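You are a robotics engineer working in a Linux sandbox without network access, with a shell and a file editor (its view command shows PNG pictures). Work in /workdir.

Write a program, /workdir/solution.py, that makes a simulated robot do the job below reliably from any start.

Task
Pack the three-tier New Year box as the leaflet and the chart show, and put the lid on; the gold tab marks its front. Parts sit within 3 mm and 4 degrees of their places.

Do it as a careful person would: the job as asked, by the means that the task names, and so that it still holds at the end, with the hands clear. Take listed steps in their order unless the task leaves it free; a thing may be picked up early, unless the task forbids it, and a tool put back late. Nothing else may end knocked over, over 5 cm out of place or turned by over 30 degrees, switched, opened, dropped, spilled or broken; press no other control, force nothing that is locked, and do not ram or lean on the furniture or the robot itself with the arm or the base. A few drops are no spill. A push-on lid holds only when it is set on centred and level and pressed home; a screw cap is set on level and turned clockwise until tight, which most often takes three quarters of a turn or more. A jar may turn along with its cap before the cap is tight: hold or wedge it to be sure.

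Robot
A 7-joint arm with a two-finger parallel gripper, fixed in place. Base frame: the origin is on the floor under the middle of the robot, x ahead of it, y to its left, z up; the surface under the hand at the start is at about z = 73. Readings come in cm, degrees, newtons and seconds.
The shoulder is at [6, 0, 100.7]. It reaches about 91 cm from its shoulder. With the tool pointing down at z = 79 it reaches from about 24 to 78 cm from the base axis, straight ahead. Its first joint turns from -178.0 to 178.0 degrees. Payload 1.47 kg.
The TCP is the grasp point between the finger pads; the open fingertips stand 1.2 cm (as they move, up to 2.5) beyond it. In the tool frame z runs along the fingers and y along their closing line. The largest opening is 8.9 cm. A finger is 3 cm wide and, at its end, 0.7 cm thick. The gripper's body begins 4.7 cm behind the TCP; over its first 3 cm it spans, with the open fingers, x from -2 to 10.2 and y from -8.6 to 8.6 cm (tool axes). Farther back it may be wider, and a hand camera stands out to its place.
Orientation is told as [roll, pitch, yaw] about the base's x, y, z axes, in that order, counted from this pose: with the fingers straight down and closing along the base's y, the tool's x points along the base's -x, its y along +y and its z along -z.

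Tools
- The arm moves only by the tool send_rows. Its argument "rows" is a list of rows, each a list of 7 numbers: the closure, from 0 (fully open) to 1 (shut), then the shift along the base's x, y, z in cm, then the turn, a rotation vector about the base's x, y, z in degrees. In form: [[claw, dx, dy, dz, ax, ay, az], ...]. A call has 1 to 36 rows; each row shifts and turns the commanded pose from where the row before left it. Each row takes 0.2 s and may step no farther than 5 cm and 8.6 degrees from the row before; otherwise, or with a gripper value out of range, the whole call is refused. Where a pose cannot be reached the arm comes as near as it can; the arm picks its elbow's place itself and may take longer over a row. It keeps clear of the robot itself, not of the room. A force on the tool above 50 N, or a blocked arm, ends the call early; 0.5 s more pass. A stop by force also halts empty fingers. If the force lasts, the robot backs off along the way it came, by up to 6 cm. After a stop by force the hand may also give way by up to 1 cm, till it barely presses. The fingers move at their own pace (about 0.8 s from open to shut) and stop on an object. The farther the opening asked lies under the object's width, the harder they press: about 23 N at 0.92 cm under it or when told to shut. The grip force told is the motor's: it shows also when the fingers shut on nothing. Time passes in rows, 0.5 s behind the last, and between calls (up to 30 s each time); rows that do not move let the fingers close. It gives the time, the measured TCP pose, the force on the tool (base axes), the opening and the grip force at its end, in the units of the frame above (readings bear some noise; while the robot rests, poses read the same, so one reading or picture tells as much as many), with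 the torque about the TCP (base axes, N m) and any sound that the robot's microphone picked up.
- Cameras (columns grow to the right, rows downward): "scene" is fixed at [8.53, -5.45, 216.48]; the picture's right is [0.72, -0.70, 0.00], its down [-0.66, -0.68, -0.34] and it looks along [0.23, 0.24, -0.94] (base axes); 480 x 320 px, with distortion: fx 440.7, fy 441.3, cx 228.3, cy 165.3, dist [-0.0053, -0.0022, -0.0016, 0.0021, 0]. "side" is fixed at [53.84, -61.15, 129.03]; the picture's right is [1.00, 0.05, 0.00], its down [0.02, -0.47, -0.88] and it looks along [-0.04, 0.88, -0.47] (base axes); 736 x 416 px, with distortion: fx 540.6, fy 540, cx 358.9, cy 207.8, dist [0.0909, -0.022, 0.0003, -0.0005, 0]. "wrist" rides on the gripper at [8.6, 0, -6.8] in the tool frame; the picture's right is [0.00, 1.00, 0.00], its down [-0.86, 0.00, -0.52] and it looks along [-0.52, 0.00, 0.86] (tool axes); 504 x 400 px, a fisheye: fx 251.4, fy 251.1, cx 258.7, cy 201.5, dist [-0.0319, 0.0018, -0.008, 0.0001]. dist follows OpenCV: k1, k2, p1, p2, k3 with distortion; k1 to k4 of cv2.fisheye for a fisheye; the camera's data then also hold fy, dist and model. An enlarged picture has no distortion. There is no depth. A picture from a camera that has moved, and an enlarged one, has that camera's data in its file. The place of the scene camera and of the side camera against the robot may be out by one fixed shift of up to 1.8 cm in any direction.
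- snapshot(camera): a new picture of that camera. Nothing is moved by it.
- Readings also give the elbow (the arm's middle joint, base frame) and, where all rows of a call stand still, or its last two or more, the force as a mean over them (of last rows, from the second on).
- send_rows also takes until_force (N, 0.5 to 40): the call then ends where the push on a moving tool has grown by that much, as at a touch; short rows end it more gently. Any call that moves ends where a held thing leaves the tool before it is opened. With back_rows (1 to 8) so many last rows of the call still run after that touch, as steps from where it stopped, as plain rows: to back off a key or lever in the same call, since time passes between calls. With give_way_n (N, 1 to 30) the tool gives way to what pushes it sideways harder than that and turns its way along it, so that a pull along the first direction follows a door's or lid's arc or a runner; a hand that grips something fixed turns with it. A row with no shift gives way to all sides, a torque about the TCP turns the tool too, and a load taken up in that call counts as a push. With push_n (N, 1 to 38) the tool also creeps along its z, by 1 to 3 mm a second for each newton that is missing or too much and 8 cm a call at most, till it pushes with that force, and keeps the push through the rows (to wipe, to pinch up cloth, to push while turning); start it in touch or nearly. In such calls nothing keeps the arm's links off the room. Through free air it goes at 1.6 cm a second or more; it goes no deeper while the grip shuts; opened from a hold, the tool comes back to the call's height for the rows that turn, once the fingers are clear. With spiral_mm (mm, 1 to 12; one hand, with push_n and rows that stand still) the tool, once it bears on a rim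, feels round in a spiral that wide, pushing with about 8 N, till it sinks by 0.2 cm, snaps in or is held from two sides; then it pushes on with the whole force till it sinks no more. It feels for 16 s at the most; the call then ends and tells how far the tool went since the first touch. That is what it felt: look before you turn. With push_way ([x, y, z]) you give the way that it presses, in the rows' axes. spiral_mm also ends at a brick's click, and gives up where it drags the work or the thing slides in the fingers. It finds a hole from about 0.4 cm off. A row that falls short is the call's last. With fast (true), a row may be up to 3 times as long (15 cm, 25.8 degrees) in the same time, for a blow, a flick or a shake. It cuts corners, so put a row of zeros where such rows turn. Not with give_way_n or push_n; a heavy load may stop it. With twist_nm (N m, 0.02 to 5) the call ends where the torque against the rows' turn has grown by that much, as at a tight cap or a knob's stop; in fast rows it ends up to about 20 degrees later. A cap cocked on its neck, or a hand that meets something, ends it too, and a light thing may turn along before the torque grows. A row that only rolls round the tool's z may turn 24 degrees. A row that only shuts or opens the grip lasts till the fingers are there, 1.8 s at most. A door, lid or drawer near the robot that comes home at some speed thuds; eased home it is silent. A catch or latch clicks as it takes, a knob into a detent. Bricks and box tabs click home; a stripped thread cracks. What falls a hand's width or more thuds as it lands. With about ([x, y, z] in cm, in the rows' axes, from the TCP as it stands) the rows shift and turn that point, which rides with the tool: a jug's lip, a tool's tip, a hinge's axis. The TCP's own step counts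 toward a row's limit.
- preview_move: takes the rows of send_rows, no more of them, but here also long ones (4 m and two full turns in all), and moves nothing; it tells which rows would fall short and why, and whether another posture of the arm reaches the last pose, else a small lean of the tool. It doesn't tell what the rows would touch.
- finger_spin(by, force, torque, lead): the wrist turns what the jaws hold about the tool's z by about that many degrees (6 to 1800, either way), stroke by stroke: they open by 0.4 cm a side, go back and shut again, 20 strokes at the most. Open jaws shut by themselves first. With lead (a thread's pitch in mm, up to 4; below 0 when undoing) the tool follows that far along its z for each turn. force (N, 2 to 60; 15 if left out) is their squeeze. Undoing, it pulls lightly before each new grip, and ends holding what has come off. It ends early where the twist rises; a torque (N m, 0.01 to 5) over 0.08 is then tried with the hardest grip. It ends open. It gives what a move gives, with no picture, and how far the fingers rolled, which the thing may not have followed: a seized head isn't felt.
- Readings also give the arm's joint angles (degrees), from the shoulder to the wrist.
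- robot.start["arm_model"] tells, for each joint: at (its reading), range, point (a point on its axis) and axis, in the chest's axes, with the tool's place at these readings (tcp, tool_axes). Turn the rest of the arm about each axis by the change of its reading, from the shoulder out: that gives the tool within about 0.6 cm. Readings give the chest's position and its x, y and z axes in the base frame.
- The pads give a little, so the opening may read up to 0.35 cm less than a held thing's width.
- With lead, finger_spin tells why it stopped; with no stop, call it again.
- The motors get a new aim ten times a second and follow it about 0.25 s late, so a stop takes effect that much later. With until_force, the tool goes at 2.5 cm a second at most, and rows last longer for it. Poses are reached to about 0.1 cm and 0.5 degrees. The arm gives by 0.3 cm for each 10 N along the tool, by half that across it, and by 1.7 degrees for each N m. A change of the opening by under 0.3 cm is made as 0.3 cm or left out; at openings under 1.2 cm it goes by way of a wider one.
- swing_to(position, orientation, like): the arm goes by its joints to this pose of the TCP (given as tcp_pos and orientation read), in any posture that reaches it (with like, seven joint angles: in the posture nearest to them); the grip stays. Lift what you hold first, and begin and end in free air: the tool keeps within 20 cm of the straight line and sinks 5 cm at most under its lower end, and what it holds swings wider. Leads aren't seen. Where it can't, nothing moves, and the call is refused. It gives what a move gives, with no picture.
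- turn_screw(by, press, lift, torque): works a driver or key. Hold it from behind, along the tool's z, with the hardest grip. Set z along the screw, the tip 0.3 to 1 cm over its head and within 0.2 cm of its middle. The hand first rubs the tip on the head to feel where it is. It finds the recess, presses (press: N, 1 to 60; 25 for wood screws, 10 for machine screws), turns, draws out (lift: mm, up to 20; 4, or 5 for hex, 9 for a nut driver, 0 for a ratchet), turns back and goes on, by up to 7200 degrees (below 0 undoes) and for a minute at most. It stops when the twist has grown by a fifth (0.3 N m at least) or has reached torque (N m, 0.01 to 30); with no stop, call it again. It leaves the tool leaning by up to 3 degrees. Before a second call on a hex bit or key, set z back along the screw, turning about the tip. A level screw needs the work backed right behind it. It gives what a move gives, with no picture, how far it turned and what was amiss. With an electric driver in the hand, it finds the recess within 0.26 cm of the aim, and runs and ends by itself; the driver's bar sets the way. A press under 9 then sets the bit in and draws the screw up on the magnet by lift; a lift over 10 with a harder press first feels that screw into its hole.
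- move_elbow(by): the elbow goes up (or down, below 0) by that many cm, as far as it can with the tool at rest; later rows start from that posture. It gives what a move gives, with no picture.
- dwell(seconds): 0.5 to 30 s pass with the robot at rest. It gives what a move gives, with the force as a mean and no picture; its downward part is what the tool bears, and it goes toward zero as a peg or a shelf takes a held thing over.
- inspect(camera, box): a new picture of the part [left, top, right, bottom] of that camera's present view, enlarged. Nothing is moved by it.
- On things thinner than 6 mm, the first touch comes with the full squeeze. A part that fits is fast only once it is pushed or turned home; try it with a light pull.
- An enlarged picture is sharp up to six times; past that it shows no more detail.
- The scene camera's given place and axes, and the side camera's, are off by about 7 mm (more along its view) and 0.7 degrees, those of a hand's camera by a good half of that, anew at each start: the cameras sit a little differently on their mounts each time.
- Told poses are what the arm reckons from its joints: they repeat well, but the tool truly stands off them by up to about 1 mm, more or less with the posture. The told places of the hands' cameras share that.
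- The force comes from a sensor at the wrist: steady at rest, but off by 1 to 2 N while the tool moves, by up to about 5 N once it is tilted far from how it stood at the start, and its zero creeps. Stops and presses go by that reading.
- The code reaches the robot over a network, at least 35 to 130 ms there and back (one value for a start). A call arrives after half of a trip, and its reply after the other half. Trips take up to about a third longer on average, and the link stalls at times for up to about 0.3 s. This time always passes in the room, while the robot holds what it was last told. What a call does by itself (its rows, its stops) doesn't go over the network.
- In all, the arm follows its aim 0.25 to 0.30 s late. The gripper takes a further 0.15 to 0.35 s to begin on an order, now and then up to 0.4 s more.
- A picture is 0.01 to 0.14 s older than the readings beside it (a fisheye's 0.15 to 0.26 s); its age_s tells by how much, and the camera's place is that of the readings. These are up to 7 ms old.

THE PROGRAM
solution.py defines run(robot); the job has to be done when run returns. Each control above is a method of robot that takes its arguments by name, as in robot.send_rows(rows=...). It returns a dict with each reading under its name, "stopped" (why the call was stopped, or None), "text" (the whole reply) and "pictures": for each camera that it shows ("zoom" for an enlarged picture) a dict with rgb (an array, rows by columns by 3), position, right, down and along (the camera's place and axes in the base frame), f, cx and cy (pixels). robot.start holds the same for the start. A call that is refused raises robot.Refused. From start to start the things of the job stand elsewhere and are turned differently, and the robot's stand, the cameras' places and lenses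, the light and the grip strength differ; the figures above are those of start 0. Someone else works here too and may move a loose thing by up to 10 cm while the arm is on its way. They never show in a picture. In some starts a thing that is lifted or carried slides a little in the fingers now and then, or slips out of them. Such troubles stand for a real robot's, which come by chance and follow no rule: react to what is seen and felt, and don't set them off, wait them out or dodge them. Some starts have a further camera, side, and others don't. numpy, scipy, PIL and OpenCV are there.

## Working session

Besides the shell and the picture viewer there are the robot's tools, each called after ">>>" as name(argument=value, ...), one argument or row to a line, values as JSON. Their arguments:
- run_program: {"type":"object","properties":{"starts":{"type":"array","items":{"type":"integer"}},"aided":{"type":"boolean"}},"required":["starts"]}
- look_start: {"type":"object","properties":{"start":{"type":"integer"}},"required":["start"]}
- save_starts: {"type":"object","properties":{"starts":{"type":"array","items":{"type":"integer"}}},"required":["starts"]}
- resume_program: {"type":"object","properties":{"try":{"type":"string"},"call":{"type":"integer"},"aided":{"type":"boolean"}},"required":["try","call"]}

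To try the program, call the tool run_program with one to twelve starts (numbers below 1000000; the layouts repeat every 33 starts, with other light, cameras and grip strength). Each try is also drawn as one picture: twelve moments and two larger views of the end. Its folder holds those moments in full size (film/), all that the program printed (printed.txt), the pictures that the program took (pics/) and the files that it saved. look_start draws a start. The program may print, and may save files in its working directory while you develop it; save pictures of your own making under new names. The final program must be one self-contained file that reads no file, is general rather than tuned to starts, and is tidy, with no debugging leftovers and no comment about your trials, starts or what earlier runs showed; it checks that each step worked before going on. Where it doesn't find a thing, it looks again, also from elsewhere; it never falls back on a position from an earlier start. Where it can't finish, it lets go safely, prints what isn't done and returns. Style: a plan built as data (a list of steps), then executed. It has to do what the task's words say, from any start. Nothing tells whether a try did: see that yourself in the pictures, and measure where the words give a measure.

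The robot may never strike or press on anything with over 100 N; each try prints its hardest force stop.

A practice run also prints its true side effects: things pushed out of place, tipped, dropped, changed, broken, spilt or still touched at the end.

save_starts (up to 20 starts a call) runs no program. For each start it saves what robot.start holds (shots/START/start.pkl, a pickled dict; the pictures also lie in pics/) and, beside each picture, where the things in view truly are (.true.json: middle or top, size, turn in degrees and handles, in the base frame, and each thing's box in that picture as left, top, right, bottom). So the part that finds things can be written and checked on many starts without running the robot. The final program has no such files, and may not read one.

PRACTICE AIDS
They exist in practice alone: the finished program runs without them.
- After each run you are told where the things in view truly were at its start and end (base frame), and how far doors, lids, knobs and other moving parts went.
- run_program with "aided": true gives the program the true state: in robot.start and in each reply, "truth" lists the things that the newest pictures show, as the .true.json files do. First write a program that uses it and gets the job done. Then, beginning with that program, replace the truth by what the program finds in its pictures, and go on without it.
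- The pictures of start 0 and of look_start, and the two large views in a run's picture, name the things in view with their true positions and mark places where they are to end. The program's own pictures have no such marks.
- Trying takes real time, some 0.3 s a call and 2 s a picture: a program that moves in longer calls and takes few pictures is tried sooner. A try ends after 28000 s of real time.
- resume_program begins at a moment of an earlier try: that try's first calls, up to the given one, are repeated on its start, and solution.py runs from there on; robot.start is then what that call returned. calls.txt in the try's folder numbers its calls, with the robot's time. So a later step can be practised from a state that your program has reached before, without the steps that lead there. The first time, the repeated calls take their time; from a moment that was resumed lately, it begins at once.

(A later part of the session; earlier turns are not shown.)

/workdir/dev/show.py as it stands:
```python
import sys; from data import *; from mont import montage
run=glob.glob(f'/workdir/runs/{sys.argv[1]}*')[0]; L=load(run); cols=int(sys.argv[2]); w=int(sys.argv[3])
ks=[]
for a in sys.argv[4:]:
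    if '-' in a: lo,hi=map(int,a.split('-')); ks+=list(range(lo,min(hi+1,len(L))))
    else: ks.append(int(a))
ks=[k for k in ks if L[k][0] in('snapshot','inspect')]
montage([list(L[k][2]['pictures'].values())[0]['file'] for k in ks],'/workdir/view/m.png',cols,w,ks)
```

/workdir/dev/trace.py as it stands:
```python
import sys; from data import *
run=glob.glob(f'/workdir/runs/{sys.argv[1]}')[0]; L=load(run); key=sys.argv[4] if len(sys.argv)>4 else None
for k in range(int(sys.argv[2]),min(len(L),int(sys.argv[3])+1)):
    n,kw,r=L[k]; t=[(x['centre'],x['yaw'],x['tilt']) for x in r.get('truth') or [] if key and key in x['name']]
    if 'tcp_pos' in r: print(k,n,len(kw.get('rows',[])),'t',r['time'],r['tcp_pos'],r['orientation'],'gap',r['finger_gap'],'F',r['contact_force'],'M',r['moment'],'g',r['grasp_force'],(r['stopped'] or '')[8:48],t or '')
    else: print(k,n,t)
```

>>> run_program(
  starts=[38],
  aided=true,
)

```text
start 38: the program ran to its end; ended at 1068 s after 505 calls; force stops 0; side effects: none; picture: runs/024_start38/film.png
truly, at the start (base frame, cm): footed bottom tier middle [50.9, 1.8, 76.5], turned -84.0 degrees; lacquer tier middle [42.3, 21.0, 75.9], turned -90.0 degrees; lacquer tier middle [60.7, 21.1, 75.9], turned -88.0 degrees; lacquer lid middle [60.4, 39.4, 74.6], turned -90.0 degrees; long divider middle [49.0, 39.6, 75.6], turned -84.0 degrees; long divider middle [46.0, 39.3, 75.6], turned -84.0 degrees; long divider middle [43.0, 39.0, 75.6], turned -84.0 degrees; long divider middle [40.1, 38.6, 75.6], turned -84.0 degrees; long divider middle [37.1, 38.3, 75.6], turned -84.0 degrees; short divider middle [34.1, 38.2, 75.6], turned -84.0 degrees; taro cup middle [57.9, -39.8, 75.8], turned -110.0 degrees;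 carrot cup middle [64.3, -15.3, 75.8], turned 78.0 degrees; lotus root cup middle [38.3, -43.6, 75.4], turned -41.0 degrees; kelp roll cup middle [70.4, -22.3, 74.8], turned 177.0 degrees; black bean cup middle [56.0, -18.3, 75.8], turned -149.0 degrees; chestnut cup middle [70.3, -1.8, 74.8], turned -176.0 degrees
truly, at the end (base frame, cm): footed bottom tier middle [50.9, 1.7, 76.5], turned -84.0 degrees; lacquer tier middle [51.3, 1.7, 82.3], turned -84.0 degrees; lacquer tier middle [51.3, 1.8, 87.5], turned -84.0 degrees; lacquer lid middle [60.6, 39.9, 74.6], turned -92.0 degrees; long divider middle [51.3, 1.8, 76.9], turned 96.0 degrees; long divider middle [51.3, 1.7, 82.1], turned 96.0 degrees; long divider middle [48.9, 4.9, 88.5], turned 155.0 degrees; long divider middle [51.2, 1.8, 76.9], turned -174.0 degrees; long divider middle [51.3, 1.7, 82.1], turned -174.0 degrees; short divider middle [34.1, 38.1, 75.6], turned -83.0 degrees; taro cup middle [57.9, -39.8, 75.8], turned -110.0 degrees; carrot cup middle [64.3, -15.3, 75.8], turned 78.0 degrees; lotus root cup middle [49.0, -26.7, 75.8], turned -69.0 degrees; kelp roll cup middle [70.4, -22.3, 74.8], turned 177.0 degrees; black bean cup middle [56.0, -18.3, 75.8], turned -149.0 degrees; chestnut cup middle [70.3, -1.8, 74.8], turned -176.0 degrees
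```

```bash
cd /workdir && grep -v '^$' runs/024_start38/printed.txt | grep -v "see_held\|see_box\|STATE\|measure Cup\|^       \[" | cut -c1-220 | tail -n 120
```

```text
   [208] lower f6.0: 0.80 over; side [0.04 0.02] [-0.1 -0.  -0. ] F [-0.5, 0.0, -1.5] roll -12 STOP
   [212] refine Tier middle tier: at [51.34  1.74 85.2 ] yaw 5.7 tilt 0.7 d [ 0.11 -0.05  0.  ] sup 1.00
middle tier: off [ 0.11 -0.05  0.  ] turn [ 0.4 -0.5 -0.1] support 1.00
done: middle tier on
   [214] refine Divider second lower divider: at [46.05 39.3  77.51] yaw 96.8 tilt 0.0 d [ 0.01 -0.08  0.11] sup 1.00
   [215] lower f4.0: -0.00 over; side [ 0.06 -0.04] [ 0.1  -0.   -0.03] F [-0.4, -0.2, 0.5] roll -54 
   [218] INJECT at row 12 hand [49.18, 16.79, 91.1]
second lower divider: the second lower divider slipped out of the fingers
   [228] likeliest 204001: at [48.07 20.67 79.93] up [-0.55  0.06  0.83] score 0.63
   [234] likeliest 25501: at [48.05 20.62 79.88] up [ 0.55 -0.07  0.83] score 0.70
   [234] LOCATED second lower divider middle [49.05 20.67 78.41] up [ 0.55 -0.07  0.83] truth ([49.1, 20.7, 78.4], 33)
   [234] NEXT second lower divider of 64 ways: width 0.4 open 3.0 pick [50.96 21.28 83.15] up [ 0.23  0.07 -0.97] -> place [ 42.75 -36.02  77.69] up [-0.34  0.   -0.94] part up [0. 0. 1.]
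   [236] retrace Divider second lower divider: at [48.   20.59 79.97] yaw -169.3 tilt 33.1 d [0.02 0.03 0.08] sup 1.00
   [237] lower f4.0: -0.08 over; side [-0.11  0.07] [-0.    0.2  -0.16] F [-0.5, -0.4, 0.5] roll 16 
   [241] lower f3.0: 1.57 over; side [-0.51  0.02] [ 0.   -0.   -0.12] F [0.0, -0.1, 0.9] roll 46 STOP
   [245] retrace Divider second lower divider: at [ 42.71 -31.81  77.68] yaw -89.3 tilt 0.0 d [ 0.04 -0.02  0.01] sup 0.98
   [246] lower f4.0: 0.03 over; side [-0.    0.01] [0.1  0.   0.18] F [-0.1, -0.1, 0.4] roll 50 
   [253] feel 0.04: STOP [-0.44 -0.01  0.07] [ 0.03 -0.19  0.05] F [0.4, 0.8, 0.7]
   [255] lower f3.0: 0.68 over; side [-0.   -0.02] [ 0.    0.31 -0.25] F [-0.2, -0.3, 0.9] roll 88 STOP
   [256] lower f6.0: 0.79 over; side [ 0.02 -0.01] [-0.  -0.1  0. ] F [-0.6, -0.5, 1.2] roll 88 STOP
   [261] refine Divider second lower divider: at [51.42  1.57 84.21] yaw -83.8 tilt 0.0 d [ 0.17 -0.01  0.31] sup 1.00
second lower divider: off [ 0.17 -0.01  0.31] turn [-0.  -0.   0.3] support 1.00
done: middle tier: divider from left to right
   [263] refine CrossDivider second crossing divider: at [37.06 38.24 77.47] yaw 97.1 tilt 0.0 d [ 0.02 -0.04  0.07] sup 0.99
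   [264] lower f4.0: -0.05 over; side [-0.03 -0.07] [-0.1  -0.1   0.09] F [-0.3, 0.0, 0.6] roll -48 
   [267] INJECT at row 11 hand [48.96, 4.02, 90.9]
second crossing divider: the second crossing divider slipped out of the fingers
   [277] likeliest 204001: at [44.21 16.46 73.5 ] up [0.02 1.   0.04] score 0.75
   [283] likeliest 25501: at [41.75 19.06 73.3 ] up [-0.01  1.   -0.01] score 0.86
   [283] LOCATED second crossing divider middle [42.99 17.8  73.33] up [ 0. -1.  0.] truth ([43.0, 17.8, 73.2], 90)
   [283] NEXT second crossing divider of 12 ways: width 3.6 open 5.0 pick [45.77 20.63 75.72] up [ 0. -0. -1.] -> place [ 46.02 -38.33  75.59] up [ 0. -0. -1.] part up [ 0. -1.  0.]
   [285] retrace CrossDivider second crossing divider: at [41.71 19.   73.22] yaw 45.4 tilt 90.0 d [-0.05  0.11 -0.05] sup 0.95
   [286] lower f4.0: -0.13 over; side [-0.02 -0.01] [0.1  0.   0.02] F [0.1, -0.2, 0.6] roll -18 
   [287] lower f3.0: 0.58 over; side [-0.   -0.02] [-0.    0.    0.02] F [0.1, 0.2, 0.9] roll -18 STOP
   [292] lower f3.0: 1.50 over; side [ 0.05 -0.01] [ 0.    0.1  -0.12] F [0.1, 0.1, 0.8] roll 31 STOP
   [294] NEXT second crossing divider of 34 ways: width 3.6 open 5.0 pick [ 45.6  -36.73  77.07] up [ 0.57 -0.   -0.82] -> place [ 45.94 -21.99  82.45] up [-0.82  0.   -0.57] part up [-1.  0.  0.]
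   [297] retrace CrossDivider second crossing divider: at [ 46.82 -34.24  74.23] yaw 105.3 tilt 90.0 d [-0.17  0.04  0.03] sup 0.98
   [298] lower f4.0: 0.07 over; side [0.03 0.09] [-0.11 -0.1   0.01] F [0.2, -0.1, 1.0] roll -148 
   [299] lower f3.0: 0.53 over; side [0.32 0.15] [-0.07 -0.2   0.1 ] F [0.7, -0.4, 2.7] roll -148 STOP
   [304] lower f3.0: 1.58 over; side [-1.32 -0.04] [-0.13  0.   -0.1 ] F [0.3, 0.0, 1.5] roll 31 STOP
   [306] NEXT second crossing divider of 124 ways: width 0.4 open 3.0 pick [ 41.95 -20.93  85.76] up [ 0.82 -0.   -0.57] -> place [ 42.75 -36.22  77.76] up [-0.57  0.   -0.82] part up [0. 0. 1.]
   [308] retrace CrossDivider second crossing divider: at [ 42.83 -20.16  81.29] yaw 163.7 tilt 90.0 d [-0.   -0.22  0.01] sup 0.35
second crossing divider: the second crossing divider is not where it was
   [318] likeliest 204001: at [ 39.01 -13.43  74.08] up [ 0.   1.  -0.1] score 0.69
   [324] likeliest 25501: at [ 41.98 -11.46  74.32] up [-0.    1.    0.09] score 0.73
   [324] LOCATED second crossing divider middle [ 40.48 -12.44  74.09] up [ 0. -1. -0.] truth ([40.6, -12.4, 74.2], 90)
   [324] NEXT second crossing divider of 28 ways: width 3.6 open 5.0 pick [37.9  -8.63 76.77] up [ 0.82 -0.   -0.57] -> place [ 48.09 -36.57  84.81] up [-0.57  0.   -0.82] part up [1. 0. 0.]
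   [326] retrace CrossDivider second crossing divider: at [ 38.95 -13.4   74.17] yaw 124.1 tilt 90.0 d [ 0.07 -0.08  0.  ] sup 1.00
   [327] lower f4.0: -0.01 over; side [0.02 0.07] [ 0.14  0.2  -0.03] F [-0.3, -0.2, -0.2] roll 41 
   [328] lower f3.0: -0.06 over; side [-0.06 -0.01] [ 0.22  0.2  -0.08] F [0.0, 0.0, 0.0] roll 41 
   [333] lower f3.0: 1.65 over; side [-0.9  -0.08] [-0.02  0.3   0.08] F [0.3, -0.3, 1.5] roll 19 STOP
   [335] NEXT second crossing divider of 108 ways: width 0.4 open 3.0 pick [ 44.28 -35.76  85.82] up [ 0.82 -0.   -0.57] -> place [ 42.75 -36.22  77.76] up [-0.57  0.   -0.82] part up [0. 0. 1.]
   [337] retrace CrossDivider second crossing divider: at [ 45.29 -35.2   81.35] yaw 125.4 tilt 90.0 d [-0.   -0.02  0.  ] sup 0.32
second crossing divider: the second crossing divider is not where it was
   [347] likeliest 204001: at [ 50.49 -40.36  74.15] up [-0.01  0.99 -0.13] score 0.58
   [353] likeliest 25501: at [ 50.47 -40.4   73.94] up [ 0.02  0.99 -0.17] score 0.61
   [353] LOCATED second crossing divider middle [ 51.93 -39.43  74.37] up [ 0. -1. -0.] truth ([51.9, -39.5, 74.2], 90)
   [353] NEXT second crossing divider of 20 ways: width 3.6 open 5.0 pick [ 49.49 -35.63  77.19] up [ 0.71 -0.   -0.71] -> place [ 46.75 -37.07  84.72] up [-0.71 -0.   -0.71] part up [-1.  0.  0.]
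   [355] retrace CrossDivider second crossing divider: at [ 53.38 -38.42  74.27] yaw -57.1 tilt 90.0 d [-0.07  0.09 -0.04] sup 1.00
   [356] lower f4.0: -0.07 over; side [-0.04  0.08] [0.04 0.2  0.25] F [-0.3, -0.1, -0.1] roll 18 
   [357] lower f3.0: 0.48 over; side [ 0.34 -0.01] [ 0.03  0.   -0.03] F [-0.3, 0.1, 0.1] roll 18 STOP
   [362] lower f3.0: 1.63 over; side [-1.1   0.02] [-0.33 -0.3   0.03] F [0.2, -0.7, 1.4] roll 48 STOP
   [364] NEXT second crossing divider of 104 ways: width 0.4 open 3.0 pick [ 49.44 -34.28  86.03] up [-0.57 -0.   -0.82] -> place [ 48.06 -34.5   77.54] up [ 0.82 -0.   -0.57] part up [0. 0. 1.]
   [366] retrace CrossDivider second crossing divider: at [ 48.47 -34.34  81.39] yaw -118.5 tilt 90.0 d [ 0.06  0.06 -0.03] sup 0.79
   [367] lower f4.0: 0.02 over; side [-0.07 -0.07] [0.28 0.2  0.26] F [0.5, 0.1, 0.7] roll -39 
   [371] lower f3.0: 1.50 over; side [ 1.27 -0.09] [ 0.02  0.1  -0.13] F [-0.1, -0.9, 0.4] roll -40 STOP
   [377] retrace CrossDivider second crossing divider: at [ 52.94 -34.4   77.61] yaw 0.5 tilt 0.0 d [ 0.14  0.   -0.  ] sup 0.98
   [378] lower f4.0: 0.08 over; side [-0.04 -0.05] [ 0.   -0.1   0.03] F [-0.2, -0.3, 0.1] roll -38 
   [385] feel 0.04: STOP [-0.41  0.04  0.08] [0.01 0.19 0.01] F [-0.4, -0.1, 0.0]
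   [387] lower f3.0: 3.21 over; side [-0.03 -0.04] [0.1  0.09 0.11] F [0.2, -0.2, -0.7] roll -4 STOP
   [389] lower f3.0: 3.29 over; side [ 0.03 -0.04] [0.1  0.09 0.11] F [0.2, -0.4, -1.4] roll -4 STOP
   [391] lower f3.0: 3.28 over; side [ 0. -0.] [-0.3   0.29  0.01] F [-1.0, -0.1, 0.7] roll -4 STOP
   [393] lower f3.0: 3.43 over; side [0.   0.05] [ 0.1  -0.01  0.01] F [0.1, 0.0, 0.0] roll -4 STOP
   [395] lower f3.0: 3.56 over; side [-0.01  0.02] [ 0.1  -0.11  0.01] F [-0.3, -0.2, -0.5] roll -4 STOP
   [397] lower f3.0: 4.09 over; side [ 0.03 -0.05] [ 0.1  -0.21  0.01] F [-0.2, -0.2, -0.1] roll -4 STOP
   [404] feel 0.04: STOP [-0.39  0.01  0.09] [-0.09 -0.01 -0.06] F [-0.1, 0.0, 0.2]
   [406] lower f3.0: 3.36 over; side [-0.01  0.02] [ 0.    0.19 -0.16] F [0.2, -0.4, -0.1] roll -4 STOP
   [408] lower f3.0: 3.38 over; side [0.   0.04] [ 0.    0.19 -0.16] F [0.2, -0.2, 0.4] roll -4 STOP
   [410] lower f3.0: 3.59 over; side [-0.01 -0.03] [-0.   -0.21 -0.06] F [-0.2, -0.4, -0.5] roll -4 STOP
   [412] lower f3.0: 3.27 over; side [-0.06 -0.03] [-0.    0.19  0.34] F [-0.5, -0.6, 0.3] roll -4 STOP
   [414] lower f3.0: 3.39 over; side [0.03 0.03] [-0.   -0.11 -0.16] F [-0.1, -0.1, -0.5] roll -4 STOP
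   [416] lower f3.0: 3.80 over; side [-0.02 -0.05] [-0.   -0.31 -0.16] F [-0.4, -0.3, 0.2] roll -4 STOP
   [423] feel 0.04: STOP [-0.42  0.02  0.06] [-0.11  0.1  -0.21] F [-0.6, 0.0, 0.3]
   [425] lower f3.0: 3.19 over; side [ 0.   -0.01] [0.1  0.2  0.09] F [0.0, -0.2, -0.6] roll -4 STOP
   [427] lower f3.0: 3.45 over; side [-0.01  0.04] [ 0.1  -0.1   0.09] F [0.1, -0.3, -0.2] roll -4 STOP
   [429] lower f3.0: 3.12 over; side [-0.04 -0.07] [-0.4   0.3   0.09] F [-0.5, -0.2, -0.3] roll -4 STOP
   [431] lower f3.0: 3.68 over; side [-0.    0.05] [ 0.1  -0.3   0.09] F [-0.7, -0.1, 0.2] roll -4 STOP
   [433] lower f3.0: 3.21 over; side [0.08 0.01] [ 0.1  -0.   -0.31] F [0.0, -0.2, -0.6] roll -4 STOP
   [435] lower f3.0: 3.18 over; side [-0.07 -0.05] [ 0.1  -0.1   0.19] F [0.2, -0.3, -0.8] roll -4 STOP
   [442] feel 0.04: STOP [-0.43 -0.    0.06] [-0.01  0.39 -0.2 ] F [-0.5, -0.3, 0.5]
   [444] lower f3.0: 3.30 over; side [-0.02  0.06] [ 0.1  -0.21 -0.2 ] F [0.2, -0.3, -0.1] roll -4 STOP
   [446] lower f3.0: 3.25 over; side [-0.02 -0.  ] [-0.4   0.19  0.3 ] F [-0.4, -0.4, 0.4] roll -4 STOP
   [448] lower f3.0: 3.17 over; side [-0.02 -0.03] [-0.   -0.21 -0.2 ] F [0.2, -0.3, -0.8] roll -4 STOP
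   [450] lower f3.0: 3.24 over; side [-0.02  0.03] [0.1  0.19 0.3 ] F [-0.6, -0.2, 0.2] roll -4 STOP
   [452] lower f3.0: 2.98 over; side [ 0.07 -0.03] [ 0.   -0.01 -0.2 ] F [0.1, -0.3, -0.1] roll -4 STOP
   [453] lower f7.0: 0.66 over; side [0.07 0.02] [-0.1   0.19 -0.2 ] F [-0.5, -0.4, 1.5] roll -4 STOP
   [454] lower f6.0: 0.79 over; side [-0.07 -0.01] [-0.  0.  0.] F [-0.8, -0.4, 1.8] roll -4 STOP
   [459] refine CrossDivider second crossing divider: at [51.41  1.72 84.19] yaw 5.9 tilt 0.0 d [ 0.15 -0.03  0.29] sup 1.00
second crossing divider: off [ 0.15 -0.03  0.29] turn [ 0. -0.  0.] support 1.00
done: middle tier: divider from front to back
   [461] refine Tier top tier: at [60.4  21.17 78.78] yaw -4.0 tilt 0.3 d [-0.25  0.07  0.01] sup 0.18
top tier: the top tier is not where it was
   [467] measure Tier : at [60.46 23.39 78.77] yaw 81.9 tilt 0.3 d [-0.05 -0.09 -0.03] sup 1.00
   [469] refine Tier top tier: at [60.47 23.42 78.68] yaw -7.9 tilt 0.8 d [ 0.01  0.03 -0.08] sup 1.00
   [470] lower f4.0: -0.02 over; side [0.08 0.03] [ 0.03 -0.04 -0.03] F [-0.2, -0.4, 0.5] roll 37 
   [476] lower f3.0: 0.55 over; side [0.   0.01] [-0.16  0.16  0.14] F [-0.4, -0.6, -1.1] roll 6 STOP
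   [477] lower f6.0: 0.79 over; side [ 0.01 -0.01] [ 0.2 -0.   0. ] F [0.6, 0.0, -0.3] roll 6 STOP
   [481] refine Tier top tier: at [51.27  1.83 90.38] yaw 5.8 tilt 0.7 d [-0.01  0.03 -0.02] sup 1.00
top tier: off [-0.01  0.03 -0.02] turn [ 0.4 -0.5 -0.1] support 1.00
done: top tier on
   [483] refine Divider third lower divider: at [43.02 38.95 77.51] yaw 97.1 tilt 0.0 d [ 0.02 -0.04  0.11] sup 1.00
   [484] lower f4.0: 0.08 over; side [-0.01 -0.02] [ 0.2  -0.2  -0.16] F [-0.3, 0.0, 0.7] roll -52 
   [487] INJECT at row 18 hand [50.35, 7.81, 96.38]
third lower divider: the third lower divider slipped out of the fingers
   [497] likeliest 204001: at [69.52 26.41 78.23] up [-0.   -0.53  0.85] score 0.50
   [503] likeliest 25501: at [72.57 26.01 73.89] up [-0.06  0.94  0.33] score 0.43
   [503] LOCATED third lower divider middle [70.91 25.81 73.21] up [-0.03  0.94  0.34] truth ([51.3, 1.8, 76.9], 0)
   [503] DRAG third lower divider None 1 s
Stopped: there is no room to grip the third lower divider. Not done: top tier: divider from left to right; top tier: short divider in the front half
real time 1021 s, cpu 138 s, 506 calls
```

View /workdir/runs/024_start38/film.png

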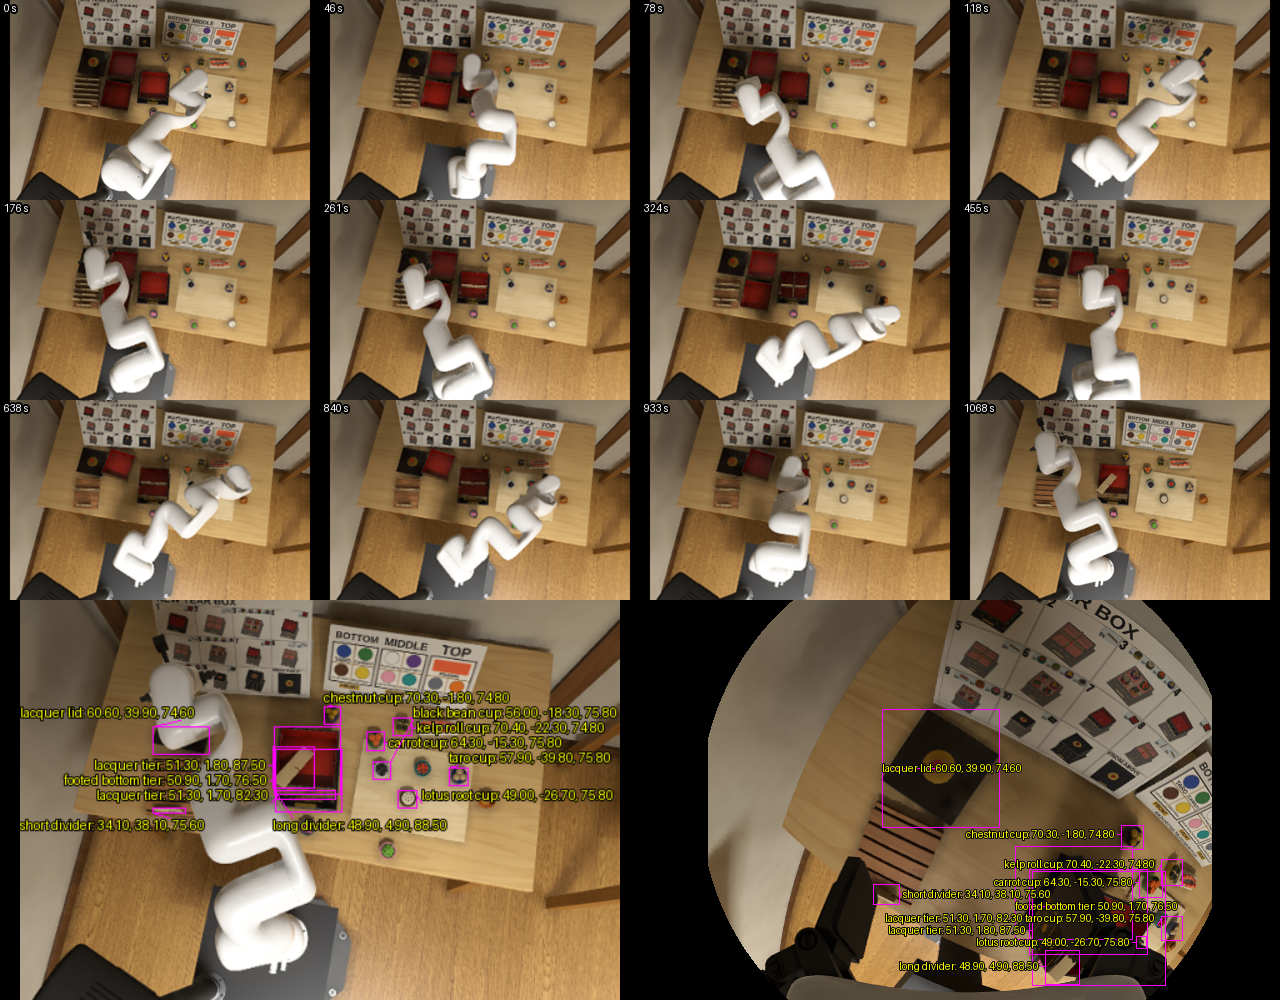

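```bash
cd /workdir/dev && python3 show.py 024_start38 4 320 488-503 308 337 366 377 && python3 trace.py 024_start38 302 308 "long div" | cut -c1-260; python3 trace.py 024_start38 331 337 "long div" | cut -c1-260;  python3 trace.py 024_start38 360 366 "long div" | cut -c1-260
```

```text
302 send_rows 7 t 632.0 [45.67, -36.87, 81.46] [0.0, 34.8, -74.8] gap 3.58 F [0.3, -0.1, 0.3] M [-0.07, 0.02, 0.03] g 17.9  [([51.3, 1.8, 76.9], 96.0, 0), ([51.4, 1.7, 82.1], 96.0, 0), ([43.0, 39.0, 75.6], -83.0, 0), ([51.2, 1.8, 76.9], -174.0, 180), ([45.1, -
303 send_rows 27 t 638.0 [45.87, -21.79, 86.9] [0.2, -55.2, 120.0] gap 3.58 F [0.6, -0.2, 1.0] M [-0.18, -0.03, 0.07] g 17.9  [([51.3, 1.8, 76.9], 96.0, 0), ([51.4, 1.7, 82.1], 96.0, 0), ([43.0, 39.0, 75.6], -83.0, 0), ([51.2, 1.8, 76.9], -174.0, 180), ([44.5,
304 send_rows 36 t 645.0 [45.87, -21.78, 83.51] [0.2, -55.2, 120.0] gap 3.58 F [0.3, 0.0, 1.5] M [-0.17, 0.0, 0.08] g 17.7 in row 32: the force on the tool changed [([51.3, 1.8, 76.9], 96.0, 0), ([51.4, 1.7, 82.1], 96.0, 0), ([43.0, 39.0, 75.6], -83.0, 0), ([5
305 send_rows 1 t 646.2 [45.87, -21.78, 83.51] [0.2, -55.2, 120.0] gap 4.8 F [0.5, 0.0, 1.2] M [-0.22, -0.06, 0.08] g 0.0  [([51.3, 1.8, 76.9], 96.0, 0), ([51.4, 1.7, 82.1], 96.0, 0), ([43.0, 39.0, 75.6], -83.0, 0), ([51.2, 1.8, 76.9], -174.0, 180), ([40.5, -1
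306 send_rows 14 t 649.6 [45.89, -21.8, 95.76] [0.2, -55.2, 120.0] gap 4.8 F [0.3, -0.3, 0.6] M [-0.13, -0.04, 0.04] g 0.1  [([51.3, 1.8, 76.9], 96.0, 0), ([51.4, 1.7, 82.1], 96.0, 0), ([43.0, 39.0, 75.6], -83.0, 0), ([51.2, 1.8, 76.9], -174.0, 180), ([40.6, -
307 send_rows 24 t 656.9 [41.93, -20.93, 92.34] [-0.4, 55.1, -150.1] gap 3.01 F [0.0, -0.8, 0.3] M [0.01, 0.08, 0.06] g 0.0  [([51.3, 1.8, 76.9], 96.0, 0), ([51.4, 1.7, 82.1], 96.0, 0), ([43.0, 39.0, 75.6], -83.0, 0), ([51.2, 1.8, 76.9], -174.0, 180), ([40.6, 
308 inspect [([51.3, 1.8, 76.9], 96.0, 0), ([51.4, 1.7, 82.1], 96.0, 0), ([43.0, 39.0, 75.6], -83.0, 0), ([51.2, 1.8, 76.9], -174.0, 180), ([40.6, -12.4, 74.2], -56.0, 90)]
331 send_rows 7 t 710.7 [37.86, -8.57, 80.42] [0.0, 55.2, 124.2] gap 3.58 F [-0.2, -0.3, -0.5] M [0.02, -0.02, 0.03] g 17.1  [([51.3, 1.8, 76.9], 96.0, 0), ([51.4, 1.7, 82.1], 96.0, 0), ([43.0, 39.0, 75.6], -83.0, 0), ([51.2, 1.8, 76.9], -174.0, 180), ([40.5, 
332 send_rows 17 t 714.7 [47.71, -35.81, 89.29] [-0.3, -34.6, 120.1] gap 3.58 F [0.3, -0.2, 0.8] M [-0.1, -0.01, 0.03] g 16.8  [([51.3, 1.8, 76.9], 96.0, 0), ([51.4, 1.7, 82.1], 96.0, 0), ([43.0, 39.0, 75.6], -83.0, 0), ([51.2, 1.8, 76.9], -174.0, 180), ([46.9
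333 send_rows 36 t 721.5 [47.74, -35.82, 85.98] [-0.2, -34.5, 120.0] gap 3.58 F [0.3, -0.3, 1.5] M [-0.11, 0.02, 0.04] g 16.4 in row 32: the force on the tool changed [([51.3, 1.8, 76.9], 96.0, 0), ([51.4, 1.7, 82.1], 96.0, 0), ([43.0, 39.0, 75.6], -83.0, 0), 
334 send_rows 1 t 722.7 [47.74, -35.82, 85.97] [-0.2, -34.5, 120.0] gap 4.8 F [0.4, -0.2, 1.1] M [-0.1, -0.01, 0.04] g 0.2  [([51.3, 1.8, 76.9], 96.0, 0), ([51.4, 1.7, 82.1], 96.0, 0), ([43.0, 39.0, 75.6], -83.0, 0), ([51.2, 1.8, 76.9], -174.0, 180), ([49.6, -
335 send_rows 8 t 724.9 [47.68, -35.8, 92.3] [-0.2, -34.5, 120.0] gap 4.8 F [0.2, -0.3, 0.8] M [-0.08, -0.03, 0.01] g 0.0  [([51.3, 1.8, 76.9], 96.0, 0), ([51.4, 1.7, 82.1], 96.0, 0), ([43.0, 39.0, 75.6], -83.0, 0), ([51.2, 1.8, 76.9], -174.0, 180), ([51.9, -3
336 send_rows 23 t 732.2 [44.22, -35.82, 92.47] [0.1, 54.7, -150.4] gap 3.01 F [0.1, -1.0, 0.2] M [0.02, 0.06, 0.09] g 0.0  [([51.3, 1.8, 76.9], 96.0, 0), ([51.4, 1.7, 82.1], 96.0, 0), ([43.0, 39.0, 75.6], -83.0, 0), ([51.2, 1.8, 76.9], -174.0, 180), ([51.9, -
337 inspect [([51.3, 1.8, 76.9], 96.0, 0), ([51.4, 1.7, 82.1], 96.0, 0), ([43.0, 39.0, 75.6], -83.0, 0), ([51.2, 1.8, 76.9], -174.0, 180), ([51.9, -39.5, 74.2], 123.0, 90)]
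360 send_rows 7 t 783.6 [49.39, -35.66, 81.29] [0.0, 45.0, 122.9] gap 3.58 F [-0.1, -0.4, -0.6] M [0.05, -0.02, 0.03] g 16.7  [([51.3, 1.8, 76.9], 96.0, 0), ([51.4, 1.7, 82.1], 96.0, 0), ([43.0, 39.0, 75.6], -83.0, 0), ([51.2, 1.8, 76.9], -174.0, 180), ([51.9,
361 send_rows 18 t 788.1 [46.65, -36.92, 89.22] [-0.5, -44.9, 90.6] gap 3.58 F [0.5, -0.7, 1.0] M [-0.11, 0.06, 0.07] g 17.1  [([51.3, 1.8, 76.9], 96.0, 0), ([51.4, 1.7, 82.1], 96.0, 0), ([43.0, 39.0, 75.6], -83.0, 0), ([51.2, 1.8, 76.9], -174.0, 180), ([46.7,
362 send_rows 36 t 794.9 [46.73, -36.89, 85.84] [0.3, -45.3, 90.0] gap 3.58 F [0.2, -0.7, 1.4] M [-0.07, 0.03, 0.04] g 17.3 in row 32: the force on the tool changed [([51.3, 1.8, 76.9], 96.0, 0), ([51.4, 1.7, 82.1], 96.0, 0), ([43.0, 39.0, 75.6], -83.0, 0), ([
363 send_rows 1 t 796.1 [46.73, -36.88, 85.84] [0.3, -45.3, 90.0] gap 4.8 F [0.2, -0.7, 0.8] M [-0.08, 0.01, 0.02] g 0.0  [([51.3, 1.8, 76.9], 96.0, 0), ([51.4, 1.7, 82.1], 96.0, 0), ([43.0, 39.0, 75.6], -83.0, 0), ([51.2, 1.8, 76.9], -174.0, 180), ([46.7, -34
364 send_rows 9 t 798.5 [46.69, -36.85, 93.74] [0.2, -45.2, 90.0] gap 4.8 F [0.4, -0.6, 0.6] M [-0.07, 0.05, 0.05] g 0.1  [([51.3, 1.8, 76.9], 96.0, 0), ([51.4, 1.7, 82.1], 96.0, 0), ([43.0, 39.0, 75.6], -83.0, 0), ([51.2, 1.8, 76.9], -174.0, 180), ([46.7, -34
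365 send_rows 22 t 805.4 [49.38, -34.12, 92.62] [-0.1, -34.8, -179.9] gap 3.01 F [0.1, 0.3, 0.6] M [-0.04, -0.06, 0.06] g 0.0  [([51.3, 1.8, 76.9], 96.0, 0), ([51.4, 1.7, 82.1], 96.0, 0), ([43.0, 39.0, 75.6], -83.0, 0), ([51.2, 1.8, 76.9], -174.0, 180), ([46.7
366 inspect [([51.3, 1.8, 76.9], 96.0, 0), ([51.4, 1.7, 82.1], 96.0, 0), ([43.0, 39.0, 75.6], -83.0, 0), ([51.2, 1.8, 76.9], -174.0, 180), ([46.7, -34.0, 81.2], 90.0, 90)]
```

View /workdir/view/m.png

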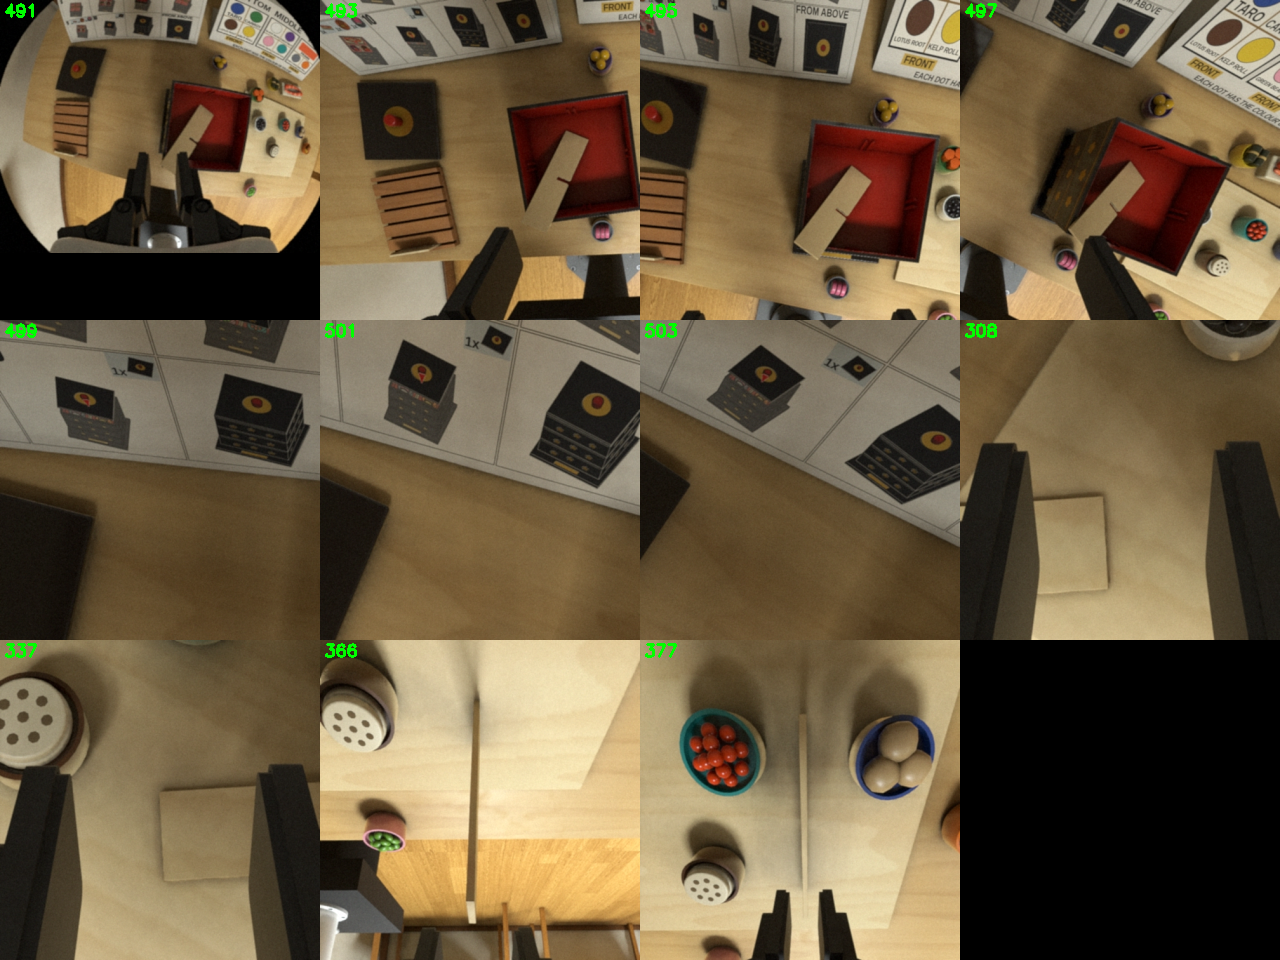

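```bash
cd /workdir/dev && cat slips.py | head -40; ls ../runs | tr '\n' ' '; python3 slips.py 012 013 014 015 016 017 019 2>&1 | cut -c1-250 | tail -40
```

```text
import sys,glob; from data import *
for run in sorted(sum((glob.glob(f'/workdir/runs/{b}*') for b in sys.argv[1:]),[])):
    try: L=pickle.load(open(f'{run}/log.pkl','rb'))
    except Exception: continue
    for k,(n,kw,r) in enumerate(L):
        s=r.get('stopped') or ''
        if 'left' in s or 'slip' in s or 'leaves' in s or 'lost' in s:
            j=k
            while j>0 and not (L[j][0]=='send_rows' and len(L[j][1]['rows'])==1 and L[j][2].get('grasp_force',0)>5): j-=1
            g=L[j][2]
            print(run.split('/')[-1],k,'calls since grip',k-j,'gap',g['finger_gap'],'dt %.1f'%(r['time']-g['time']),'moved',np.round(np.subtract(r['tcp_pos'],g['tcp_pos']),1),s[:22],'of',len(kw['rows']))
002_start1 003_start0 005_start0 006_start0 007_start0 008_start1 009_start1 010_start4 011_start0 011_start1 011_start10 011_start11 011_start2 011_start3 011_start4 011_start5 011_start6 011_start7 011_start8 011_start9 012_start12 012_start13 012_start14 012_start15 012_start16 012_start17 012_start18 012_start19 012_start20 012_start21 012_start22 013_start1 013_start4 014_start0 014_start10 014_start13 014_start14 014_start17 014_start2 014_start20 014_start22 014_start4 014_start5 014_start7 014_start8 015_start1 015_start9 016_start0 016_start10 016_start13 016_start14 016_start17 016_start2 016_start20 016_start22 016_start4 016_start5 016_start7 016_start8 017_start0 017_start34 017_start36 017_start39 017_start4 017_start42 017_start44 017_start45 017_start48 017_start49 017_start5 017_start7 018_start35 018_start37 018_start41 018_start43 018_start47 018_start50 018_start53 018_start55 019_start33 019_start38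 019_start40 019_start46 019_start51 019_start52 019_start54 019_start69 020_start40 021_start35 021_start37 021_start43 021_start54 022_start37 023_start37 024_start38 013_start4 194 calls since grip 2 gap 0.87 dt 2.0 moved [ 0.  -0.1 11.2] stopped in row 7: the  of 7
014_start4 238 calls since grip 5 gap 4.53 dt 2.7 moved [ 0.1  0.1 10.7] stopped in row 1: the  of 13
014_start4 355 calls since grip 2 gap 0.48 dt 1.5 moved [-0.  0.  8.] stopped in row 5: the  of 9
016_start14 204 calls since grip 2 gap 4.52 dt 3.8 moved [1.2 9.9 8.5] stopped in row 6: the  of 15
016_start14 403 calls since grip 2 gap 0.41 dt 6.8 moved [ 18.  -29.9  18.9] stopped in row 21: the of 27
016_start4 406 calls since grip 2 gap 0.39 dt 6.7 moved [ 15.3 -35.4  11.3] stopped in row 21: the of 21
017_start34 351 calls since grip 1 gap 4.6 dt 1.5 moved [-0.   0.1  3.9] stopped in row 6: the  of 7
017_start39 372 calls since grip 1 gap 4.55 dt 1.4 moved [-0.   0.   3.4] stopped in row 5: the  of 7
017_start4 185 calls since grip 2 gap 4.53 dt 4.0 moved [ 9.  10.7  9.5] stopped in row 8: the  of 19
017_start45 476 calls since grip 1 gap 4.6 dt 1.7 moved [-0.   0.   4.5] stopped in row 7: the  of 7
017_start48 195 calls since grip 2 gap 0.47 dt 3.6 moved [ 2.8 -5.4  9.5] stopped in row 6: the  of 13
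017_start49 118 calls since grip 1 gap 4.6 dt 1.4 moved [-0.   0.   3.3] stopped in row 5: the  of 7
019_start33 590 calls since grip 2 gap 4.52 dt 3.8 moved [-0.2  0.9 13.1] stopped in row 5: the  of 16
019_start38 174 calls since grip 1 gap 4.64 dt 1.6 moved [-0.1 -0.1  4.5] stopped in row 6: the  of 7
019_start51 252 calls since grip 1 gap 0.48 dt 1.5 moved [-0.1  0.   4.1] stopped in row 6: the  of 7
019_start52 223 calls since grip 1 gap 4.56 dt 2.3 moved [0.  0.  4.5] stopped in row 7: the  of 7
019_start52 281 calls since grip 1 gap 0.41 dt 1.7 moved [ 0.1 -0.   4.4] stopped in row 6: the  of 7
```

```bash
cd /workdir/dev && cat drops.py t40.py t43.sh; cat t43.py | head -40
```

```text
from off import *
def drops(batch='018'):
    out=[]
    for run in sorted(glob.glob(f'/workdir/runs/{batch}*')):
        L=pickle.load(open(f'{run}/log.pkl','rb'))
        ks=[k for k,e in enumerate(L) if 'drop' in e[2]]
        want={}
        for k in ks: want[k]=[j for j in range(k+1,min(k+14,len(L))) if L[j][0]=='inspect'][:3]
        V,L=views_of(run,set(sum(want.values(),[]))); V={v.call:v for v in V}
        err=[e[2]['camera_error'] for e in L if 'camera_error' in e[2]][-1]
        for k in ks:
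            vs=[V[j] for j in want[k]]
            if len(vs)<3: continue
            vs[0].camera.error=err
            out.append(dict(L[k][2]['drop'],run=run.split('_start')[1],call=k,views=vs,truth=L[want[k][-1]][2].get('truth') or []))
    return out
if __name__=='__main__':
    D=drops(); print(len(D)); 
    import collections; print(collections.Counter(d['kind'] for d in D))
    sel=[d for d in D if 'Divider' in d['kind']]
    def sheet(sel,name,cols=6,w=300):
        ims=[]
        for d in sel:
            v=d['views'][1]; im=cv2.resize(bgr(v.rgb),(w,w),interpolation=cv2.INTER_AREA); cv2.putText(im,f"{d['run']}:{d['call']}",(4,14),0,0.5,(255,0,0),1); ims.append(im)
        while len(ims)%cols: ims.append(ims[0]*0)
        cv2.imwrite(name,np.vstack([np.hstack(ims[i:i+cols]) for i in range(0,len(ims),cols)]))
    print(sel[0]['views'][0].rgb.shape)
    sheet(sel,'/workdir/view/m.png',5,340); sheet([d for d in D if 'Divider' not in d['kind']],'/workdir/view/m2.png',7,260)
from drops import *
import time
cv2.setNumThreads(1)
KIND={k.__name__:k for k in (Tier,BottomTier,Lid,Rack,Tray,Cup,Divider,CrossDivider,ShortDivider)}
def scene_of(d):
    sc=Scene(); sc.parts={n:KIND[k](n,p) for n,(k,p) in d['parts'].items()}; return sc
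ring=lambda r,z,step=15:[toward(a)*r+UP*z for a in range(0,360,step)]
def shape_of(d):
    if d['kind']=='Cup':
        food,wall=np.reshape(Cup.foods[d['name']],(2,3))
        spots=[(toward(a)*2.2+UP*z,toward(a)*0.5,wall) for z in (-0.4,-1.8) for a in range(0,360,45)]+[(p,-UP,wall) for p in ring(1.2,-2.6,90)]
        spots+=[(toward(a)*1.0+UP*0.5,UP+0.3*toward(a),food) for a in range(0,360,60)]
        return Shape(ring(2.3,0)+ring(2.3,-1.95)+ring(1.85,-2.65),spots,(1.0,0.35,0.45))
    k=KIND[d['kind']]
    return Shape(corners(*k.blocks[0]),[((x*k.half,0,z),(0,s,0),(-0.1,-0.03,-0.06)) for x in (-0.9,-0.3,0.3,0.9) for z in (-0.6,-3) for s in (1,-1)],(1.3,0.14,0.25))
ST={'Cup':[(0,0,0),(90,0,0),(135,0,0),(180,0,0)],'Divider':[(0,0,0),(90,0,0),(90,0,0),(90,0,0)]}
def sample(w,kind,sc,middle,reach,n,random):
    st=turn(np.array(ST['Cup' if kind=='Cup' else 'Divider'],float))
    poses=np.tile(np.eye(4),(n,1,1))
    tilt=random.normal(0,18,(n,3))*(random.random((n,1))<0.6)
    poses[:,:3,:3]=turn(tilt)@turn(UP*random.uniform(0,360,(n,1)))@st[random.integers(len(st),size=n)]
    mid=w.points.mean(0); spots=middle+random.normal(0,reach/2,(n,3))
    top=np.max([np.where(p.distance_to(spots)<5,p.hull()[:,2].max(),TABLE+1) for p in sc.others(None)],axis=0)
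    low=((w.points[::3]-mid)@poses[:,2,:3].T).min(0)
    spots[:,2]=TABLE+(top-TABLE)*random.uniform(-0.3,1,n).clip(0)-low
    poses[:,:3,3]=spots-poses[:,:3,:3]@mid
    return poses
if __name__=='__main__':
    D=[d for d in drops() if sys.argv[1] in d['kind']]; D=D[int(sys.argv[2])::2]; out=[]
    for d in D:
        if d['run']=='37' and d['call']==147: continue
        t0=time.time(); random=np.random.default_rng(1); sc=scene_of(d); w=shape_of(d); views=d['views']
        at=d['pose']; back=(d['source'][:3,3]-at[:3,3])*(1,1,0); mid=at[:3,3]+back*min(1,4/np.linalg.norm(back))
        poses=sample(w,d['kind'],sc,mid,12,200000,random)
        for p in sc.others(None):
            if isinstance(p,Cup if d['kind']=='Cup' else Divider): views=[v.without(p.hull(0.1 if 'Div' in d['kind'] else -0.3)) for v in views]
        g,score=likeliest(w,views,poses,random)
        P,sup=fit(w,d['views'],g,(0.3,0.3,0.3,4,4,4),(0.15,0.1))
        key='divider' if 'Div' in d['kind'] else d['name'].split()[0]
        T=[x for x in d['truth'] if key in x['name']]
        c=lambda P: carry(P,KIND[d['kind']]('').hull(pose=frame()).mean(0))
        t=min(T,key=lambda x:np.linalg.norm(x['centre']-c(P)),default=None)
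        print(d['run'],d['call'],'%.0fs'%(time.time()-t0),np.round(c(P),1),'tilt %.0f'%np.degrees(np.arccos(P[2,2])),'sup %.2f score %.2f'%(sup,score),t and (np.round(c(P)-t['centre'],1),t['tilt']),flush=True)
        v=d['views'][1]; im=bgr(v.rgb).copy()
        for q in v.project(carry(P,w.edges(carry(np.linalg.inv(P),v.eye))[0].points)): cv2.circle(im,tuple(np.int32(q)),1,(0,255,0),-1)
        s=150 if 'Cup' in d['kind'] else 320
        im=cv2.resize(cv2.getRectSubPix(im,(s,s),tuple(map(float,v.project(c(P))))),(200,200)); cv2.putText(im,f"{d['run']}:{d['call']}",(2,12),0,0.45,(255,0,0),1); out.append(im)
    pickle.dump(out,open(f'/tmp/t40_{sys.argv[2]}.pkl','wb'))
export OMP_NUM_THREADS=1 OPENBLAS_NUM_THREADS=1; (python3 t43.py $1 0 > /tmp/a.txt 2>&1 &  python3 t43.py $1 1 > /tmp/b.txt 2>&1; wait); cat /tmp/a.txt /tmp/b.txt
python3 -c "
import pickle,cv2,numpy as np
ims=pickle.load(open('/tmp/t40_0.pkl','rb'))+pickle.load(open('/tmp/t40_1.pkl','rb'))
while len(ims)%9: ims.append(ims[0]*0)
cv2.imwrite('/workdir/view/m.png',np.vstack([np.hstack(ims[i:i+9]) for i in range(0,len(ims),9)]))"
"""offline: locate + sharpened on the drop pictures"""
from t40 import *
class H: pass
D=[d for d in drops() if any(k in d['kind'] for k in sys.argv[1].split(','))]; D=D[int(sys.argv[2])::2]; out=[]
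for d in D:
    if d['run']=='37' and d['call']==147: continue
    t0=time.time(); sc=scene_of(d); h=H(); h.scene=sc; F=Finder(h); F.views_round=lambda *a: d['views']
    part=KIND[d['kind']](d['name']); part.stood=d['source']
    at=d['pose']; back=(d['source'][:3,3]-at[:3,3])*(1,1,0); mid=at[:3,3]+back*min(1,4/np.linalg.norm(back))
    _l=likeliest; sc_=[]
    def likeliest(*a):
        r=_l(*a); sc_.append(round(float(r[1]),2)); return r
    import off; off.likeliest=likeliest
    ok=F.locate(part,mid,12); likeliest=off.likeliest=_l
    v=d['views'][1]; im=bgr(v.rgb).copy()
    if ok:
        P=part.pose; c=part.hull().mean(0)
        key='divider' if 'Div' in d['kind'] else 'tier' if d['kind']=='Tier' else d['name'].split()[0]
        t=min([x for x in d['truth'] if key in x['name']],key=lambda x:np.linalg.norm(x['centre']-c),default=None)
        extra=[round(float(np.mean([part.notch_contrast(P@f,v) for v in d['views']])),2) for f in part.flips] if 'Div' in d['kind'] else ''
        print(d['run'],d['call'],'%.0fs'%(time.time()-t0),sc_,np.round(c,1),'tilt %.0f'%np.degrees(np.arccos(min(1,P[2,2]))),t and (np.round(c-t['centre'],1),t['tilt']),extra,'re',[round(float(part.refine(v)[1]),2) for v in d['views']],flush=True)
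        for q in v.project(carry(P,part.shape().edges(carry(np.linalg.inv(P),v.eye))[0].points)): cv2.circle(im,tuple(np.int32(q)),1,(0,255,0),-1)
        if 'Div' in d['kind']: cv2.circle(im,tuple(np.int32(v.project(carry(P,part.notch)))),14,(255,0,0),1)
    else: c=mid; print(d['run'],d['call'],'not found',sc_)
    s=150 if 'Cup' in d['kind'] else 330
    im=cv2.resize(cv2.getRectSubPix(im,(s,s),tuple(map(float,v.project(c)))),(230,230)); cv2.putText(im,f"{d['run']}:{d['call']}",(2,12),0,0.45,(255,0,0),1); out.append(im)
pickle.dump(out,open(f'/tmp/t40_{sys.argv[2]}.pkl','wb'))
```

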